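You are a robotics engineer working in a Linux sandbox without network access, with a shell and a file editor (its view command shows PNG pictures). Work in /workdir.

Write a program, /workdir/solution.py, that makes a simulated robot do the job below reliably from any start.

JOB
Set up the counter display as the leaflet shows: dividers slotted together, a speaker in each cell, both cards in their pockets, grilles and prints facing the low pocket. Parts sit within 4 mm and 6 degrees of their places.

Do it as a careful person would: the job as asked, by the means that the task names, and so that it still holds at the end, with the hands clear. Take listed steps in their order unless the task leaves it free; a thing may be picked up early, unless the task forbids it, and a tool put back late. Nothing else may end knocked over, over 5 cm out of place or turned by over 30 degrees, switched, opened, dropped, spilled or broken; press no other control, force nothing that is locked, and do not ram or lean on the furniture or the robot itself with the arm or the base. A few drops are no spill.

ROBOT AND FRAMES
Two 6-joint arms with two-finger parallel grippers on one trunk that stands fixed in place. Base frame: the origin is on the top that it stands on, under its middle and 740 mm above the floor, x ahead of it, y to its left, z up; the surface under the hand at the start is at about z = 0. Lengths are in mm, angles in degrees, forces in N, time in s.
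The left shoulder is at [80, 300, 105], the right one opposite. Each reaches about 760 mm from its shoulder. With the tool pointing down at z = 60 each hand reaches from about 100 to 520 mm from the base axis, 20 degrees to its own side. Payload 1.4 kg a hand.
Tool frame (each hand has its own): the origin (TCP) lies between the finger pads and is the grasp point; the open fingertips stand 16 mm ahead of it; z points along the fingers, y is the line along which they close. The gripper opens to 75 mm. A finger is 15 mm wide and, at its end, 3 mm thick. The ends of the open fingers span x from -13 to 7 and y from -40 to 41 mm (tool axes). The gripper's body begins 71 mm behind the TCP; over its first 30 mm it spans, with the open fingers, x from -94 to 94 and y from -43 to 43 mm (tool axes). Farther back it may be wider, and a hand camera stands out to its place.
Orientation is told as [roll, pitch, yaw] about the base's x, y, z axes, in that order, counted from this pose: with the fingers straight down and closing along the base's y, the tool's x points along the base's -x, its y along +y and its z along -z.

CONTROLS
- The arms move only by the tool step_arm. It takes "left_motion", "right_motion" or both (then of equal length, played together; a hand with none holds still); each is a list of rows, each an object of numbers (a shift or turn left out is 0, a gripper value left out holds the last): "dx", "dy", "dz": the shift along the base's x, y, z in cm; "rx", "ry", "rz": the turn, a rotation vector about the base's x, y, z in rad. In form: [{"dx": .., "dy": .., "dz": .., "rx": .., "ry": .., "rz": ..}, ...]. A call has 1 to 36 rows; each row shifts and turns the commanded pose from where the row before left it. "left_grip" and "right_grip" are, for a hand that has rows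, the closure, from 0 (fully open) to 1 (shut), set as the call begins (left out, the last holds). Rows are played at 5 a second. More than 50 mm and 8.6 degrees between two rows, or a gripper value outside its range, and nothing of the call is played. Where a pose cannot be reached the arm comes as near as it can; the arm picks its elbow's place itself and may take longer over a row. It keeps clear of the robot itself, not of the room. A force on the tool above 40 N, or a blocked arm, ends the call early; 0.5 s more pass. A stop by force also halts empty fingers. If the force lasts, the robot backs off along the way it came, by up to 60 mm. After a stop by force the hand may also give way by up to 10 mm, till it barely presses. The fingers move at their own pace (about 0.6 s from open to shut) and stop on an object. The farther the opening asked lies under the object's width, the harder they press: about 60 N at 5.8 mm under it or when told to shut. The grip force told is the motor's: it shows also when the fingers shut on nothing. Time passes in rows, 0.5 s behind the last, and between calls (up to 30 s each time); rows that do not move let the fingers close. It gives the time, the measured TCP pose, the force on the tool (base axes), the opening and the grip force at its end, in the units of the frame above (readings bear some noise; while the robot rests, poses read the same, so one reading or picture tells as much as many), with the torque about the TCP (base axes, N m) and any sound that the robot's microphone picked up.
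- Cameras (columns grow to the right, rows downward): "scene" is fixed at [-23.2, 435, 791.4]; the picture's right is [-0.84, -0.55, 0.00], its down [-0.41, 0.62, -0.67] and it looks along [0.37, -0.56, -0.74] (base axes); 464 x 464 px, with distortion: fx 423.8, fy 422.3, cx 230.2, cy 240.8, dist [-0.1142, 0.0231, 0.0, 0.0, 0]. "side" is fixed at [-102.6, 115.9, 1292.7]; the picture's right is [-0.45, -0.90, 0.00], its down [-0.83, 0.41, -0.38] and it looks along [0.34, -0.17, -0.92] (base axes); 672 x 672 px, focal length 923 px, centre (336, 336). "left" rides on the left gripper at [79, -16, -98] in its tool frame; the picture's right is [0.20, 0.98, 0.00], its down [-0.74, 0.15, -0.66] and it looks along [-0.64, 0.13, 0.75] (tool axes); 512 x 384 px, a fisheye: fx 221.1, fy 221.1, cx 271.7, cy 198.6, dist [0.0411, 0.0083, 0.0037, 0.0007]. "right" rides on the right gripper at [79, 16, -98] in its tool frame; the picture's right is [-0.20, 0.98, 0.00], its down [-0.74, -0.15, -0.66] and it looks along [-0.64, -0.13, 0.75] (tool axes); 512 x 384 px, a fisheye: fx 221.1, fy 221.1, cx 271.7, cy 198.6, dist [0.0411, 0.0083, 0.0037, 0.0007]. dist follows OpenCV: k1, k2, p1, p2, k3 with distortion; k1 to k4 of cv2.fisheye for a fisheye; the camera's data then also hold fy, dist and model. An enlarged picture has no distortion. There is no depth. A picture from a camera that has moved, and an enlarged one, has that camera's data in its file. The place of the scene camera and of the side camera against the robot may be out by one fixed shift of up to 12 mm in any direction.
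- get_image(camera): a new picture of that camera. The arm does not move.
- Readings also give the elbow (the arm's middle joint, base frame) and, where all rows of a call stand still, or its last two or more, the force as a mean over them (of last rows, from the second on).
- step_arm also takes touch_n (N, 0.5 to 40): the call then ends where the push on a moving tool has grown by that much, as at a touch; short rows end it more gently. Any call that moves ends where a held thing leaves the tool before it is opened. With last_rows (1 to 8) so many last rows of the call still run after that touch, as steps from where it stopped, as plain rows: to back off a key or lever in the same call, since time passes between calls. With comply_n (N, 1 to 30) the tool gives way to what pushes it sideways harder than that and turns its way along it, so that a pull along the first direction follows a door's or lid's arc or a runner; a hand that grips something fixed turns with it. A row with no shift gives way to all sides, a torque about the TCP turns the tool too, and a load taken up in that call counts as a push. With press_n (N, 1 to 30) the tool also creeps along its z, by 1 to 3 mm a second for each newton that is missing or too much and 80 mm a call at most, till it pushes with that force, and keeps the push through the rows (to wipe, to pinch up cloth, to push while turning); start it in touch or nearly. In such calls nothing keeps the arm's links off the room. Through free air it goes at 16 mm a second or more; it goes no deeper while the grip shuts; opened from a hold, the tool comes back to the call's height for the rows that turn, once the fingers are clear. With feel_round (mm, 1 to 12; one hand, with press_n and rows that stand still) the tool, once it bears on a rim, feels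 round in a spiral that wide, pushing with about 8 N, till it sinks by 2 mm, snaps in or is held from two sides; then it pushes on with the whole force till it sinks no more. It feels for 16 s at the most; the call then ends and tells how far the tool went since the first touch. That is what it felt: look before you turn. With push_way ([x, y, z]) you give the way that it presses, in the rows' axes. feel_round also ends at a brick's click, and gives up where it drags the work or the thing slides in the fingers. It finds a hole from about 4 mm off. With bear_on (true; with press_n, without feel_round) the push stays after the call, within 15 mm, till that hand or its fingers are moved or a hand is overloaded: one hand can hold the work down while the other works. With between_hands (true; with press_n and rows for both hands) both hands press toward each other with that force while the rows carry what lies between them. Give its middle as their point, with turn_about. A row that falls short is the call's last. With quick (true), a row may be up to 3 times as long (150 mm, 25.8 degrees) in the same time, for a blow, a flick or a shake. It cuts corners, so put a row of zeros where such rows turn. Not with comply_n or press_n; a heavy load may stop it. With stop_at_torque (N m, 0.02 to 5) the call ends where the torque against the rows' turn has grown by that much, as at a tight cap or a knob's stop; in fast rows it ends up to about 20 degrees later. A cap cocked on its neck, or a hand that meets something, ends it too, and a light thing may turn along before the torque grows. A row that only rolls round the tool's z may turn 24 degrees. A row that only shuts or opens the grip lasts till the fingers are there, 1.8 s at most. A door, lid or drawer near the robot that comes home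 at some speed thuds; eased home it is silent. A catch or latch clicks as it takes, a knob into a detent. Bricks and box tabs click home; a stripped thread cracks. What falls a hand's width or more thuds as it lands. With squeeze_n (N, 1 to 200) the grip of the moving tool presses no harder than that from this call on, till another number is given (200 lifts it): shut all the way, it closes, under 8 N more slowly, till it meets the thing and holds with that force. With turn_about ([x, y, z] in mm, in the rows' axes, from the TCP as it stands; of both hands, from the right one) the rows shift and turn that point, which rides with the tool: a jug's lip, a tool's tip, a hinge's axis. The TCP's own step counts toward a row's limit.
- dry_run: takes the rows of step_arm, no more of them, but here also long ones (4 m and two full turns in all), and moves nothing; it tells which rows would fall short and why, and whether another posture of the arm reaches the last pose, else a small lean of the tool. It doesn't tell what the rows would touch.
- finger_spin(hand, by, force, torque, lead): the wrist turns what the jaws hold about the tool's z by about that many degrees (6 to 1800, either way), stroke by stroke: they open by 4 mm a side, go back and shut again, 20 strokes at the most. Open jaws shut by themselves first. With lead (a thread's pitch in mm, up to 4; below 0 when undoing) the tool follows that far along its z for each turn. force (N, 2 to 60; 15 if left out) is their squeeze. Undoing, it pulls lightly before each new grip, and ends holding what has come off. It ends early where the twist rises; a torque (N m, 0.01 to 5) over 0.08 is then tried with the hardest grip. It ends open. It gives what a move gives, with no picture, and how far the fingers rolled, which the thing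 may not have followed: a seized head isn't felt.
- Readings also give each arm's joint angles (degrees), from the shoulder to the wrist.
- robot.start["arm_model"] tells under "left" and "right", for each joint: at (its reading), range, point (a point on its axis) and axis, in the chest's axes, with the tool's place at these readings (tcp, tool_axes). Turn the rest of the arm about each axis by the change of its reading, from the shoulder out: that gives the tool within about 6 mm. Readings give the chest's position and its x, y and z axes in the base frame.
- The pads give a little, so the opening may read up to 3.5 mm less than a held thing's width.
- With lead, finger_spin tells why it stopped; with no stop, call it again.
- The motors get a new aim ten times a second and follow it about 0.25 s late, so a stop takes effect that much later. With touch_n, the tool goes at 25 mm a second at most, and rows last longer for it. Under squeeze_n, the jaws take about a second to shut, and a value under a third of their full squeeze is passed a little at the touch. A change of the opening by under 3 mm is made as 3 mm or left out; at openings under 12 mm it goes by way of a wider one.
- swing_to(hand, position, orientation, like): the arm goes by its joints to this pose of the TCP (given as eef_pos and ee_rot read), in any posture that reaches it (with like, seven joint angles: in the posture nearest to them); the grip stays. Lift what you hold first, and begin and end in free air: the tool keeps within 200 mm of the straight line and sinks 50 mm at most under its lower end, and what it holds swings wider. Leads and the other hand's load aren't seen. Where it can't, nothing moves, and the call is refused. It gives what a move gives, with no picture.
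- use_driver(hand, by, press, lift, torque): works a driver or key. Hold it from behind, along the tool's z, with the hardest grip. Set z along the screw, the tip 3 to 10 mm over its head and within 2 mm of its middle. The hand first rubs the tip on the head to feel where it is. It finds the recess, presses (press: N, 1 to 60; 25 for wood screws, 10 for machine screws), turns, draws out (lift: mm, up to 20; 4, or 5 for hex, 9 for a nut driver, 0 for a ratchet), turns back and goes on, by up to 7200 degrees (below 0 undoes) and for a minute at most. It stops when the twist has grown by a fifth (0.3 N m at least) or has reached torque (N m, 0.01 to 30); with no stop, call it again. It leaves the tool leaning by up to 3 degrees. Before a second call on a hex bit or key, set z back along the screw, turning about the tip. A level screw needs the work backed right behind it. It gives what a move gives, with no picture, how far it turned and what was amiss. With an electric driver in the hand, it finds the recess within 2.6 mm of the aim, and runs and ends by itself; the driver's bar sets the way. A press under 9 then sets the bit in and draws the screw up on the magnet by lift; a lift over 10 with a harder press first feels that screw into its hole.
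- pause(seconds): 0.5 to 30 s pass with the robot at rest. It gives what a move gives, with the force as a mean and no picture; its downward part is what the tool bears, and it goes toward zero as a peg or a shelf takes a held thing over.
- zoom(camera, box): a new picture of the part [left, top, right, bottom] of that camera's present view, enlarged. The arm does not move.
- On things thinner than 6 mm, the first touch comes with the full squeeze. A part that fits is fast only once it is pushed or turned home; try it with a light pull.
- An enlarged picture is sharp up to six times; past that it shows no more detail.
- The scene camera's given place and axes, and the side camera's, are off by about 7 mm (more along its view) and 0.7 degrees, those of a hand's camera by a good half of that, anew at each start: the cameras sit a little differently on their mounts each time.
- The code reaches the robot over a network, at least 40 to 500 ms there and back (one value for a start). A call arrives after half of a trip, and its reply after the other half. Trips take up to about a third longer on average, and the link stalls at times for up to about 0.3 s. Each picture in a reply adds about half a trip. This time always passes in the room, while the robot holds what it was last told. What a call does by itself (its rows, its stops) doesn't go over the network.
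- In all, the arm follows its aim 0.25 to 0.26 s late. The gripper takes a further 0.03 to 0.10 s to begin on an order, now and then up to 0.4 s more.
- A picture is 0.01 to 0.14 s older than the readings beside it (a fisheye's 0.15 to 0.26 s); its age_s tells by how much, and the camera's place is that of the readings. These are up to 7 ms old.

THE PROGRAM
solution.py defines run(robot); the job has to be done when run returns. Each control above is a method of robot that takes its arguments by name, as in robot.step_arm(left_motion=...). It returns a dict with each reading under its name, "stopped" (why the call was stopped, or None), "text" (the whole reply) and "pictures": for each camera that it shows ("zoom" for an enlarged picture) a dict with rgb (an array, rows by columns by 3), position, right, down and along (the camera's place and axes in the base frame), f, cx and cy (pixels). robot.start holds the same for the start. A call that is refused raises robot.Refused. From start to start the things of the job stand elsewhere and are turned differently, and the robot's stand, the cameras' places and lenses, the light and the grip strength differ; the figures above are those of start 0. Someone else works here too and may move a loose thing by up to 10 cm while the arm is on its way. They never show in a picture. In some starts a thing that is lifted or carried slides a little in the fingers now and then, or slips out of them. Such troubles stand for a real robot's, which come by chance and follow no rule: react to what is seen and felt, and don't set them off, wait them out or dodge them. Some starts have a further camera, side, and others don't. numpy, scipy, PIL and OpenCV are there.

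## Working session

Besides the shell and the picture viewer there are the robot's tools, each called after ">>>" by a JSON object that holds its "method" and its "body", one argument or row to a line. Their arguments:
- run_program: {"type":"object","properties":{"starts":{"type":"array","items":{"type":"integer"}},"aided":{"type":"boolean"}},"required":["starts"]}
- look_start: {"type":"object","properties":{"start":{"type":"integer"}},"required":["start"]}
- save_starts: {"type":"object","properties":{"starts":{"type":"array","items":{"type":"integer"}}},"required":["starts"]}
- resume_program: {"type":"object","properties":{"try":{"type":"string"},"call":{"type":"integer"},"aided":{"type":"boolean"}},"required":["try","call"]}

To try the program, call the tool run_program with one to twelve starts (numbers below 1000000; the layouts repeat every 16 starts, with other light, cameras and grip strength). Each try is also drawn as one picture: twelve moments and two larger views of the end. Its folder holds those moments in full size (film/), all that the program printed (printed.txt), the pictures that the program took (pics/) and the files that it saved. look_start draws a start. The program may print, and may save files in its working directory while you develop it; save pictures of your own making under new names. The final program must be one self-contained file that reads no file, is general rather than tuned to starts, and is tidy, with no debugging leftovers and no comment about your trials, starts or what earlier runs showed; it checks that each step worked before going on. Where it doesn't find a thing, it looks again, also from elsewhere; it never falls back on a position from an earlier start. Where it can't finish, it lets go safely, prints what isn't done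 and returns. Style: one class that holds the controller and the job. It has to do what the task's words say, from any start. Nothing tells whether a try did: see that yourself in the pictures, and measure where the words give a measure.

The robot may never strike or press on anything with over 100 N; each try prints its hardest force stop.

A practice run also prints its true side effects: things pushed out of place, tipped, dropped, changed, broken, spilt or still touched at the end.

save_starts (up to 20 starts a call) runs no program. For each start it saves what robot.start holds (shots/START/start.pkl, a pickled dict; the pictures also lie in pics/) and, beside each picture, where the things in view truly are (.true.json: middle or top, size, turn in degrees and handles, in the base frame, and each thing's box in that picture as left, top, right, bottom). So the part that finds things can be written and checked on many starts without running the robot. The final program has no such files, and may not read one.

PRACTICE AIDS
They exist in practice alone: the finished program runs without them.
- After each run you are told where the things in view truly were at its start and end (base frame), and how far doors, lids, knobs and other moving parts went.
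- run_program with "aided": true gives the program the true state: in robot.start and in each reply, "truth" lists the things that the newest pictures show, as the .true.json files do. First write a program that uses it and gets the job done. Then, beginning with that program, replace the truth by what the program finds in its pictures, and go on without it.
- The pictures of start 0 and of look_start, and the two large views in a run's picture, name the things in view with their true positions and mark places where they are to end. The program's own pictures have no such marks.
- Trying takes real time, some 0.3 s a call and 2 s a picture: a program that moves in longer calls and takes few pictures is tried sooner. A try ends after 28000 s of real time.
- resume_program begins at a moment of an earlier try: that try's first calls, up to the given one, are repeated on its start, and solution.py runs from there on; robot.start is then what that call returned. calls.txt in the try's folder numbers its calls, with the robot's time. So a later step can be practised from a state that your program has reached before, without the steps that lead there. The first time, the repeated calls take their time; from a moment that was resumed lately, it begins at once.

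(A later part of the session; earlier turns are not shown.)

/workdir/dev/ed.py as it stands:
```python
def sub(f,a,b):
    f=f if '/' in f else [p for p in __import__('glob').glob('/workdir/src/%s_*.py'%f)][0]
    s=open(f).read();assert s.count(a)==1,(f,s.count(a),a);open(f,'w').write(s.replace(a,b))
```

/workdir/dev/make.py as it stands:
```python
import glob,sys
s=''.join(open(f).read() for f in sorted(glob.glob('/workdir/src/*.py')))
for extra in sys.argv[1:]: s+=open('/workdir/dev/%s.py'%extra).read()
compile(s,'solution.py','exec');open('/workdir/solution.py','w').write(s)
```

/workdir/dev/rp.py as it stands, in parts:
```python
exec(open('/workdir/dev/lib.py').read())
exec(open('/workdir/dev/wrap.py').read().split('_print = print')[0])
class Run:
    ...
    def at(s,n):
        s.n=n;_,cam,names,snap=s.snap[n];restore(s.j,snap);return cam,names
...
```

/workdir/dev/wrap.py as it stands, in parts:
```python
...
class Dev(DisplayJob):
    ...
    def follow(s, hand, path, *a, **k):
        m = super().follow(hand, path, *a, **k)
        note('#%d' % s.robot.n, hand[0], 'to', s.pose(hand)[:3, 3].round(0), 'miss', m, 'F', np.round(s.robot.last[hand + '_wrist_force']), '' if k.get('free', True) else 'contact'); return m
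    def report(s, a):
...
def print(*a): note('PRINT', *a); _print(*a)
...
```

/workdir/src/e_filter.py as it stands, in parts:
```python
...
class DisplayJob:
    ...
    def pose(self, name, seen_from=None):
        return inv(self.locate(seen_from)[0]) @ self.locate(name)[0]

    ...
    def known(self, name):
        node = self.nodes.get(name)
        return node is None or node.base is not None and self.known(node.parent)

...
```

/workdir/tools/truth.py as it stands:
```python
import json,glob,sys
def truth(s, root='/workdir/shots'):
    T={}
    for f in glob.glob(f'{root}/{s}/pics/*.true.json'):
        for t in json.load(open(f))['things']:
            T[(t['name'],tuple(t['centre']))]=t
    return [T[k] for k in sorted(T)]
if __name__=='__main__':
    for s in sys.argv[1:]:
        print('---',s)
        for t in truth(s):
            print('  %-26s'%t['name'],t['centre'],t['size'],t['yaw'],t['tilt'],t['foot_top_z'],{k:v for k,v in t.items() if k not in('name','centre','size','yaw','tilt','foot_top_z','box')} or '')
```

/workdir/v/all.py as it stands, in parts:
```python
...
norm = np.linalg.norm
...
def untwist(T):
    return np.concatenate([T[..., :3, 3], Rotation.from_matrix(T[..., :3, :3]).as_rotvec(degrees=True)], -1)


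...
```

View /workdir/v/a.png

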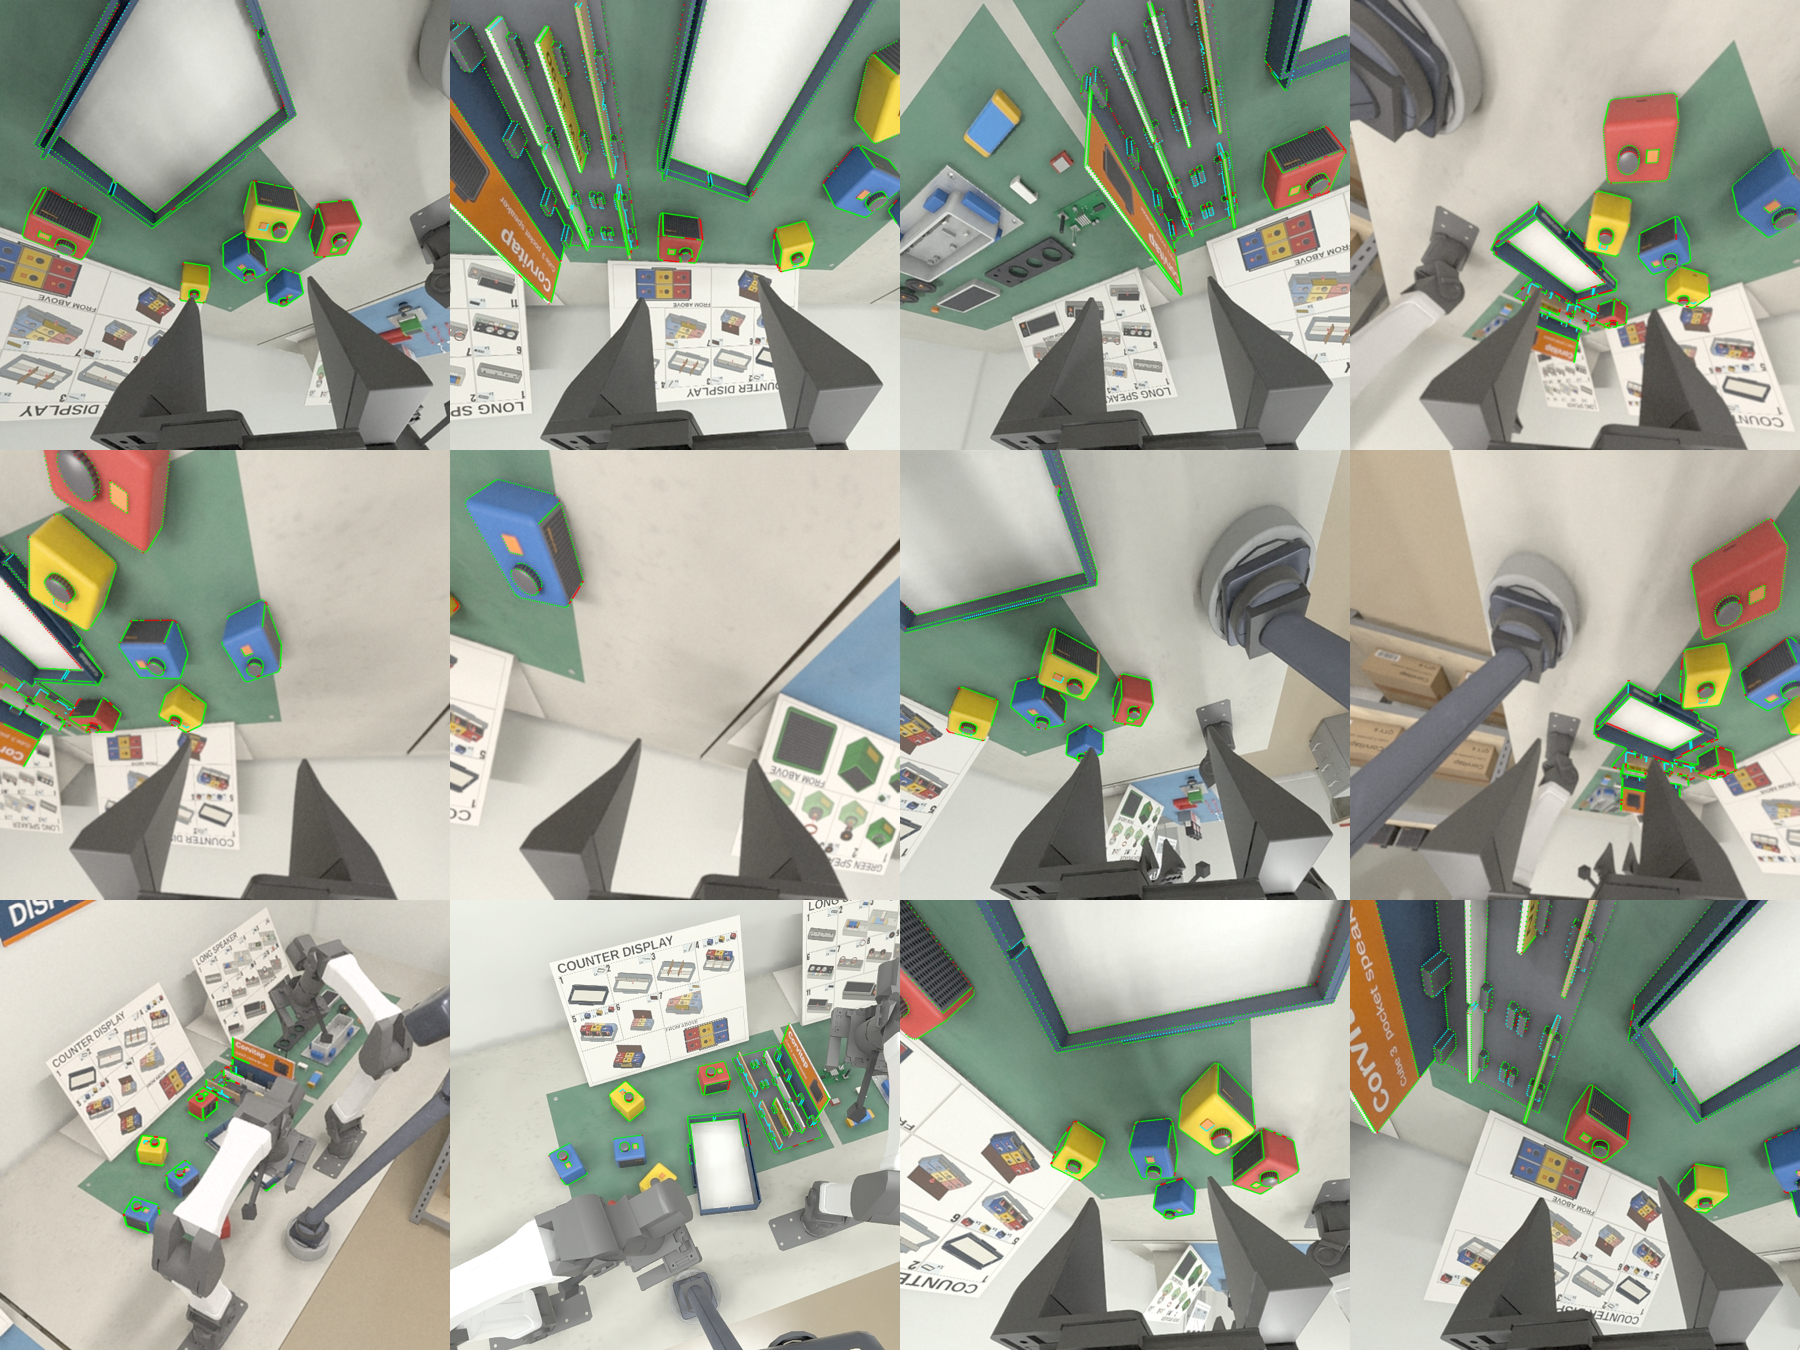

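```bash
cd /workdir && python3 dev/make.py wrap && cat > dev/lg.sh <<'E'
#!/bin/bash
# lg.sh TAG FROM TO [width]: compact log between call numbers
f=$(ls -d /workdir/runs/$1* | head -1)/log.txt
awk -v a=${2:-0} -v b=${3:-99999} '/^#[0-9]/{n=substr($1,2)+0} n>=a&&n<=b' $f | sed -E 's/ \?[a-z0-9]+:[0-9.,-]+//g; s/\[ +/[/g; s/ +/ /g; s/\. / /g; s/\.\]/]/g; s/ [0-9.]+s$//' | cut -c1-${4:-170}
E
chmod +x dev/lg.sh; python3 - <<'E'
exec(open('/workdir/dev/ed.py').read())
sub('/workdir/dev/wrap.py',"'miss', m, 'F'","'miss', m[:3].round(1), '%.1f' % norm(m[3:]), 'F'")
E
python3 dev/make.py wrap
```

```text
(no output)
```

>>> {"method": "run_program", "body": {
  "starts": [1]
}}

```text
start 1: the program ran to its end; ended at 157 s after 99 calls; force stops 0; side effects: show cross0 is still touched; picture: runs/013_start1/film.png
truly, at the start (base frame, mm): blue display tray middle [247.0, -152.0, 21.0], turned 168.0 degrees; long divider middle [365.0, -356.0, 21.0], turned -180.0 degrees; short divider middle [436.0, -292.0, 21.0], turned -180.0 degrees; short divider middle [294.0, -292.0, 21.0], turned -180.0 degrees; small red speaker middle [446.0, -208.0, 34.0], turned -95.0 degrees; small red speaker middle [191.0, 97.0, 34.0], turned 48.0 degrees; small yellow speaker middle [452.0, 4.0, 34.0], turned 25.0 degrees; small yellow speaker middle [237.0, -3.0, 34.0], turned -59.0 degrees; small blue speaker middle [329.0, 33.0, 34.0], turned -101.0 degrees; small blue speaker middle [344.0, 171.0, 34.0], turned -167.0 degrees; header card middle [365.0, -388.0, 74.0], turned -180.0 degrees; price card middle [300.0, -324.0, 24.0], turned -180.0 degrees; circuit board middle [375.0, -495.0, 22.0], turned -93.0 degrees; battery pack middle [245.0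, -500.0, 8.0], turned -86.0 degrees; white battery clip middle [305.0, -535.0, 7.0], turned -90.0 degrees; leaflet middle [630.0, -130.0, 133.0], turned -90.0 degrees
truly, at the end (base frame, mm): blue display tray middle [245.0, -156.0, 21.0], turned 168.0 degrees; long divider middle [245.0, -156.0, 19.0], turned 168.0 degrees; short divider middle [210.0, -145.0, 78.0], turned -102.0 degrees; short divider middle [280.0, -164.0, 19.0], turned -102.0 degrees; small red speaker middle [446.0, -208.0, 34.0], turned -95.0 degrees; small red speaker middle [191.0, 97.0, 34.0], turned 48.0 degrees; small yellow speaker middle [452.0, 4.0, 34.0], turned 25.0 degrees; small yellow speaker middle [237.0, -3.0, 34.0], turned -59.0 degrees; small blue speaker middle [329.0, 33.0, 34.0], turned -101.0 degrees; small blue speaker middle [344.0, 171.0, 34.0], turned -167.0 degrees; header card middle [254.0, -388.0, 74.0], turned 180.0 degrees; price card middle [300.0, -324.0, 24.0], turned -180.0 degrees; battery pack middle [245.0, -500.0, 8.0], turned -86.0 degrees; leaflet middle [630.0, -130.0, 133.0], turned -90.0 degrees; circuit board middle [375.0, -495.0, 22.0], turned -93.0 degrees; leaflet middle [499.0, 720.0, 133.0], turned -90.0 degrees
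1391, in run
    try: j.build()
         ~~~~~~~^^
  File "solution.py", line 1327, in build
    self.advance(places)
    ~~~~~~~~~~~~^^^^^^^^
  File "solution.py", line 1318, in advance
    (self.insert if move.place else self.pick if not move.stop else self.set_down if move.name in SPEAKERS else self.pass_over)(move)
    ~~~~~~~~~~~~~~~~~~~~~~~~~~~~~~~~~~~~~~~~~~~~~~~~~~~~~~~~~~~~~~~~~~~~~~~~~~~~~~~~~~~~~~~~~~~~~~~~~~~~~~~~~~~~~~~~~~~~~~~~~~~^^^^^^
  File "solution.py", line 1291, in insert
    raise RuntimeError(f'the {name} does not go in')
RuntimeError: the short divider 1 does not go in
```

```bash
cd /workdir && dev/lg.sh 013 14 99 150 | grep -v '^ *File\|^ *[~^]\|Traceback' | head -130
```

```text
#14 l to [264 375 240] miss [-2.4 -0.3 0.7] 0.6 F [1 -0 3] 
#15 r to [335 -394 170] miss [-0.3 -1 -1.9] 0.4 F [-0 0 1] 
#16 look right rac:88.9,87.9/305 hea:95.7/821 pri:98.9/180 lon:79.7,100.7/287
#17 r to [344 -393 144] miss [-1.1 -0 -3 ] 0.4 F [-2 -0 -1] 
#18 look right hea:95.8/861
#19 r to [350 -394 131] miss [-0.5 -0.6 1.2] 0.2 F [0 -0 1] 
#20 r grip 0 -> 1.9 56.3
#21 r to [237 -389 132] miss [1.8 1.8 1.8] 1.0 F [2 0 2] contact
#22 r grip 20.0 -> 19.8 0.0
#23 r to [219 -385 177] miss [-0.4 2.7 2.4] 0.9 F [0 2 -3] 
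plan long divider ('0.6', 'right', 82, 'pick')
#24 r to [372 -363 116] miss [0.5 -0.9 1.1] 0.2 F [-5 -0 -2] 
#25 look right !rac:71.9,71.9/450 +rac:83.7,84.7,83.7,54.5,55.5,55.5,44.5,43.6,49.6 hea:98.9/374 pri:97.9/188 lon:94.9/330 sho1:100.9/130 sho2:99.7/88
#26 r to [370 -361 69] miss [-0.6 0.8 1.2] 0.3 F [-2 1 1] 
#27 look right lon:97.9/314
#28 r to [370 -362 36] miss [-0.7 0.2 -1.6] 0.3 F [1 -0 1] 
#29 r grip 0 -> 2.2 56.1
#30 r to [370 -361 91] miss [-0.1 0.4 1 ] 0.2 F [-2 -0 -2] 
#31 look right lon:98.9/188
plan long divider ('0.6', 'right', 222, 'place')
#32 r to [256 -158 95] miss [0.9 0.8 1.9] 0.2 F [3 1 2] 
#33 look right tra:94.9/854 lon:100.9/147
#34 r to [255 -158 63] miss [-0.7 0.3 0 ] 0.1 F [-1 -0 2] 
#35 look right tra:96.9/735 lon:100.9/143
 feet x 0.0 y 0.4 0.3 z [30.5 30.5 29.1 29.1]
#36 r to [255 -159 52] miss [0.1 -0.7 -1.3] 0.1 F [-1 1 1] contact
 feet x -0.3 y 0.7 0.4 z [18.8 18.8 18.7 18.7]
#37 look right tra:97.9/672 lon:99.9/144
 feet x -0.1 y 0.8 0.4 z [18.4 18.4 18.1 18.1]
#38 r to [254 -158 34] miss [-0.9 -0.1 4.3] 0.3 F [2 -0 6] contact
#39 look right tra:96.9/576 lon:84.9,91.9/143(46)
 feet x 0.6 y 0.5 1.5 z [3.6 3.7 -0.1 -0 ]
#40 r grip 18.0 -> 18.2 0.1
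#41 r to [254 -159 114] miss [0.7 -1.1 -0.7] 0.3 F [-0 1 -2] 
#42 look right tra:94.9/892 lon:89.9,80.9/75
 feet final [0.29 0.48 -0.04 -0.12 0.15 0.07]
plan short divider 1 ('0.4', 'right', 98, 'pick')
plan short divider 2 ('0.3', 'right', 96, 'pick')
#43 r to [299 -297 112] miss [-1.4 -0.8 -2.3] 0.5 F [-2 -0 -1] 
#44 look right tra:100.9/470 rac:92.9/390 pri:99.9/241(15) sho2:100.9/121
#45 r to [301 -296 68] miss [0.4 0.2 -0.1] 0.1 F [-1 -0 3] 
#46 look right sho2:95.9/122
#47 r to [300 -296 37] miss [-0.7 -0 -0.2] 0.1 F [-0 0 1] 
#48 r grip 0 -> 2.2 56.1
#49 r to [300 -296 92] miss [0.3 -0.1 0.2] 0.2 F [-0 -0 -1] 
#50 look right sho2:95.9/83
plan short divider 2 ('0.3', 'right', 230, 'place')
#51 r to [280 -147 95] miss [-0.1 -0.3 1.3] 0.2 F [-0 -0 2] 
#52 look right tra:93.9/698 lon:95.9/237 sho2:95.9/132
#53 r to [279 -151 63] miss [0.6 -1.2 -1.2] 0.3 F [1 3 1] 
#54 look right tra:91.9/585 lon:98.9/227 sho2:95.9/119
 feet x 0.8 y -0.1 0.2 z [27.7 27.7 27.9 27.9]
#55 r to [279 -150 62] miss [-0.1 -0.4 -0.5] 0.3 F [-2 -2 -2] 
 feet x 0.3 y -0.2 -0.3 z [28.6 28.6 28.4 28.4]
#56 look right tra:92.9/586 lon:97.9/230 sho2:95.9/119
 feet x 0.4 y -0.1 -0.1 z [27.9 27.9 28 28 ]
#57 r to [280 -150 53] miss [0.6 0.4 -0.6] 0.2 F [-2 -1 1] contact
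 feet x 0.1 y 0.9 0.5 z [19.3 19.3 19.7 19.7]
#58 look right tra:87.9,87.9/566 lon:94.9/223 sho2:93.9/110
 feet x 0.8 y 0.1 -0.0 z [18.4 18.4 19.2 19.2]
#59 r to [279 -150 35] miss [0.4 0.1 3.9] 0.2 F [2 2 6] contact
#60 look right tra:91.9/511 lon:95.9/223 sho2:92.9/104
 feet x 0.8 y -0.2 -0.3 z [0.2 0.2 0.9 0.9]
#61 r grip 18.0 -> 18.2 0.1
#62 r to [278 -150 114] miss [-1 0.7 -0.3] 0.2 F [-0 -0 -3] 
#63 look right tra:92.9/708 lon:97.9/253 sho2:94.9/175
 feet final [0.15 -0.11 -0.06 -0.05 0.02 0.01]
plan short divider 1 ('0.4', 'right', 98, 'pick')
#64 r to [434 -300 114] miss [1.6 -0.8 -0.4] 0.5 F [-3 -0 -1] 
#65 look right rac:95.9/456 sho1:99.9/124 red1:90.7,91.7/297(13)
#66 r to [438 -297 69] miss [1 0.8 1.5] 0.2 F [0 0 1] 
#67 look right sho1:96.9/130
#68 r to [441 -297 38] miss [0.6 1 1 ] 0.1 F [0 0 1] 
#69 r grip 0 -> 2.2 55.3
#70 r to [439 -298 89] miss [-0.9 0.1 -2.7] 0.4 F [1 0 -2] 
#71 look right sho1:96.9/79
plan short divider 1 ('0.3', 'right', 230, 'place')
#72 r to [210 -133 96] miss [1 0.3 0.9] 0.6 F [2 4 3] 
#73 look right tra:92.9/1010 lon:96.9/254 sho1:96.9/133 sho2:98.9/178
#74 r to [209 -136 66] miss [0.1 -0.5 1.1] 0.4 F [2 3 1] 
#75 look right tra:89.9,89.9/853 lon:92.9/252 sho1:97.9/123 sho2:79.9,80.9/174
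 feet x 0.8 y -0.1 0.2 z [30 30 30.8 30.8]
#76 r to [208 -136 63] miss [-0.6 -0 -0.3] 0.1 F [2 3 1] 
 feet x 0.1 y -0.5 -0.7 z [28.8 28.8 28.7 28.7]
#77 look right tra:86.8,86.8/826 lon:93.9/247 sho1:96.9/121 sho2:75.9,75.9/175
 feet x 0.8 y -0.2 -0.6 z [28.2 28.2 28.3 28.3]
#78 r to [208 -136 63] miss [-0.7 0.1 -0.6] 0.1 F [-3 -2 -2] 
 feet x 0.1 y -0.6 -0.5 z [28.4 28.4 28.4 28.4]
#79 look right tra:87.8,87.8/831 lon:93.9/244 sho1:96.9/121 sho2:72.8,73.8/174
 feet x 0.6 y -0.9 -0.9 z [28 28 28.2 28.2]
#80 r to [210 -135 61] miss [0.9 0.9 6.2] 0.2 F [-1 1 8] contact
 feet x -1.4 y 0.2 0.4 z [26.3 26.3 25.9 25.9]
#81 look right tra:87.9,87.9/835 lon:94.9/249 sho1:95.9/125 sho2:74.9,74.9/175
 feet x -1.3 y 0.4 0.4 z [26.1 26.1 25.7 25.7]
#82 r to [209 -136 63] miss [-0.3 0 -1.1] 0.2 F [0 -0 -3] 
 feet x 0.1 y -0.5 -0.4 z [27.8 27.8 28.1 28.1]
#83 look right tra:86.8,87.8/820 lon:94.9/244 sho1:96.9/119 sho2:74.9,74.9/175
 feet x 0.9 y -0.8 -0.9 z [26.8 26.8 27.5 27.5]
#84 r to [210 -135 66] miss [0.9 2 1.9] 0.5 F [2 1 0] 
 feet x -2.1 y 1.1 1.0 z [31.1 31.1 30.4 30.4]
#85 look right tra:86.7,86.7/837 lon:94.9/250 sho1:96.9/130 sho2:72.9,76.9/174
 feet x -1.7 y 0.8 0.7 z [30.5 30.5 30 30 ]
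#86 r to [209 -135 61] miss [0.7 0.8 5.7] 0.4 F [-0 0 8] contact
 feet x -1.6 y -0.3 0.0 z [26 26 25.1 25.1]
#87 look right tra:86.8,86.8/822 lon:94.9/247 sho1:96.9/124 sho2:74.9,75.9/175
 feet x -1.2 y 0.4 0.5 z [25.9 25.9 25 25 ]
#88 r to [208 -137 63] miss [-0.3 -1.4 -0.6] 0.4 F [-1 -2 -2] 
 feet x 1.2 y -0.8 -0.7 z [28.3 28.3 28.7 28.7]
#89 look right tra:86.7,86.7/846(12) lon:93.9/245 sho1:96.9/120 !sho2:72.9,72.9/174
 feet x 0.9 y -0.4 -0.9 z [27.6 27.6 28 28 ]
#90 r to [209 -136 64] miss [0.5 -0.1 -0.2] 0.2 F [1 0 -1] 
 feet x -0.4 y -0.3 -0.1 z [28.9 28.9 28.7 28.7]
#91 look right tra:88.8,88.8/834 lon:94.9/246 sho1:96.9/122 sho2:76.9,78.9/173
 feet x 0.1 y -0.3 -0.4 z [28 28 28.2 28.2]
#92 r to [209 -136 61] miss [0 1.3 6.1] 0.2 F [1 1 9] contact
 feet x -1.0 y 0.4 -0.2 z [26 26 26.1 26.1]
#93 look right tra:86.7,86.7/837 lon:93.9/245 sho1:95.9/124 !sho2:71.8,72.9/174
 feet x -1.0 y -0.1 -0.3 z [25.7 25.7 25.8 25.8]
#94 r to [208 -138 65] miss [-0.7 -0.7 0.5] 0.3 F [-0 -0 -3] 
 feet x 0.9 y -0.7 -0.6 z [29.5 29.5 29.6 29.6]
#95 look right tra:88.9,87.9/847 lon:93.9/243 sho1:95.9/122 sho2:77.9,78.9/173
 feet x 0.6 y -0.6 -1.0 z [28.4 28.4 28.6 28.6]
#96 r to [209 -138 64] miss [0.4 -0 0.5] 0.4 F [1 1 -1] 
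 feet x 0.2 y 1.0 0.8 z [29.3 29.4 29.6 29.6]
#97 look right tra:88.8,87.8/843 lon:94.9/252 sho1:95.9/125 sho2:74.9,74.9/173
 feet x 0.6 y 0.7 0.4 z [28.4 28.4 28.9 29 ]
#98 r to [208 -138 53] miss [-0.4 0.3 -1.6] 0.2 F [-0 -0 1] contact
 feet x 0.3 y 0.4 -0.1 z [18.3 18.4 18.7 18.7]
#99 r to [208 -135 95] miss [-0.8 -0.1 -0.3] 0.2 F [1 -1 -3] 
 try: j.build()
```

```bash
cd /workdir && rm -f v/a.png; python3 dev/rp.py 013_start1 2 900 91 39 2>&1 | cut -c1-200; cat > dev/t5.py <<'E'
exec(open('/workdir/dev/rp.py').read().split("if __name__")[0])
R=Run(sys.argv[1]);j=R.j
for n in list(R.snap)[1::2]:
    R.at(n)
    if j.known('tray'): print(n,untwist(j.pose('tray')).round(1)[[0,1,2]],round(np.degrees(np.arctan2(j.pose('tray')[1,0],j.pose('tray')[0,0])),2),j.x[j.arms['right'].zero],j.x[j.arms['right'].play],j.x[j.nodes['right camera'].block])
E
python3 dev/t5.py 013
```

```text
#91 look right tra:88.8,88.8/834 lon:94.9/246 sho1:96.9/122 sho2:76.9,78.9/173 0.4s
#39 look right tra:96.9/576 lon:84.9,91.9/143(46) 0.2s
7 [ 245.7 -147.2    0.3] 167.18 [-0.    0.52  0.11  1.09  0.1  -0.09] [-0.    0.    0.    0.01  0.   -0.  ] [ 0.82  0.82 -0.33 -0.21 -0.14  0.04]
11 [ 235.9 -147.3    0.5] 168.42 [ 0.91 -0.5   0.39  2.05 -0.68 -0.23] [-0.08 -0.06 -0.03  0.01 -0.16  0.05] [ 0.93  0.77 -0.37 -0.23 -0.2   0.04]
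16 [ 240.5 -155.7    0.5] 166.46 [-1.39 -0.58  0.41  2.09 -0.77 -0.51] [-0.04 -0.03 -0.03 -0.03 -0.08  0.01] [ 0.91  0.78 -0.37 -0.23 -0.19  0.05]
25 [ 240.7 -155.4    0.5] 166.51 [-1.44 -0.3   0.25  2.06 -0.9  -0.51] [-0.    0.   -0.   -0.01 -0.04  0.  ] [ 0.93  0.59 -0.39 -0.32 -0.2   0.04]
31 [ 240.8 -155.3    0.5] 166.53 [-1.4  -0.18  0.19  1.92 -0.9  -0.49] [ 0.03  0.05 -0.01 -0.02 -0.05  0.05] [ 0.93  0.57 -0.41 -0.33 -0.2   0.04]
35 [ 240.8 -155.1    0.6] 166.54 [-1.31 -0.17  0.25  1.93 -0.74 -0.37] [-0.01  0.05  0.07 -0.02  0.    0.01] [ 0.76  0.46 -0.37 -0.39 -0.12  0.09]
39 [ 240.9 -155.     0.6] 166.56 [-1.24 -0.21  0.32  1.86 -0.65 -0.3 ] [ 0.    0.03  0.1  -0.06  0.02  0.01] [ 0.63  0.47 -0.39 -0.39 -0.06  0.12]
44 [ 240.9 -155.     0.6] 166.67 [-1.23 -0.22  0.34  1.84 -0.64 -0.28] [-0.    0.03  0.04 -0.08  0.02  0.  ] [ 0.6   0.49 -0.39 -0.38 -0.06  0.12]
50 [ 240.8 -154.9    0.6] 166.62 [-1.22 -0.2   0.31  1.85 -0.67 -0.27] [-0.02  0.01 -0.01 -0.01  0.01  0.09] [ 0.64  0.44 -0.36 -0.42 -0.07  0.12]
54 [ 240.6 -155.1    0.6] 166.6 [-1.24 -0.3   0.42  1.71 -0.66 -0.32] [-0.01  0.1   0.01 -0.09  0.09 -0.08] [ 0.76  0.68 -0.37 -0.27 -0.13  0.11]
58 [ 240.7 -155.3    0.6] 166.51 [-1.18 -0.3   0.4   1.67 -0.61 -0.31] [ 0.11  0.12 -0.03 -0.18  0.13 -0.08] [ 0.77  0.86 -0.31 -0.19 -0.14  0.12]
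63 [ 240.5 -155.3    0.6] 166.41 [-1.15 -0.31  0.39  1.66 -0.56 -0.29] [ 0.09  0.09 -0.01 -0.02  0.18 -0.07] [ 0.76  0.95 -0.3  -0.14 -0.13  0.13]
67 [ 240.4 -155.7    0.6] 166.51 [-1.19 -0.35  0.45  1.63 -0.65 -0.41] [ 0.    0.01  0.04  0.02  0.05 -0.06] [ 0.78  1.02 -0.31 -0.12 -0.14  0.12]
73 [ 240.4 -155.7    0.6] 166.51 [-1.19 -0.34  0.45  1.63 -0.66 -0.41] [ 0.    0.    0.   -0.    0.03 -0.  ] [ 0.79  1.01 -0.3  -0.12 -0.15  0.13]
77 [ 240.7 -155.8    0.7] 166.45 [-1.17 -0.31  0.42  1.65 -0.6  -0.42] [ 0.1   0.05  0.05  0.02  0.15 -0.09] [ 0.8   1.04 -0.27 -0.1  -0.15  0.13]
81 [ 240.7 -155.8    0.7] 166.49 [-1.17 -0.32  0.43  1.65 -0.59 -0.43] [ 0.08  0.06  0.07  0.01  0.18 -0.08] [ 0.81  1.05 -0.26 -0.1  -0.15  0.13]
85 [ 240.8 -156.1    0.7] 166.56 [-1.17 -0.32  0.43  1.64 -0.58 -0.43] [ 0.09  0.05  0.06  0.01  0.19 -0.08] [ 0.81  1.07 -0.25 -0.08 -0.15  0.13]
89 [ 240.8 -155.9    0.7] 166.6 [-1.17 -0.32  0.42  1.65 -0.57 -0.43] [ 0.03  0.02 -0.02  0.05  0.22 -0.07] [ 0.81  1.07 -0.26 -0.08 -0.15  0.13]
93 [ 240.6 -156.5    0.7] 166.88 [-1.18 -0.32  0.44  1.64 -0.59 -0.44] [ 0.03  0.07  0.05 -0.07  0.17 -0.04] [ 0.82  1.08 -0.25 -0.09 -0.16  0.13]
97 [ 240.5 -157.1    0.7] 166.91 [-1.18 -0.32  0.43  1.64 -0.58 -0.45] [ 0.07  0.07 -0.01 -0.1   0.17 -0.05] [ 0.82  1.09 -0.25 -0.08 -0.15  0.13]
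```

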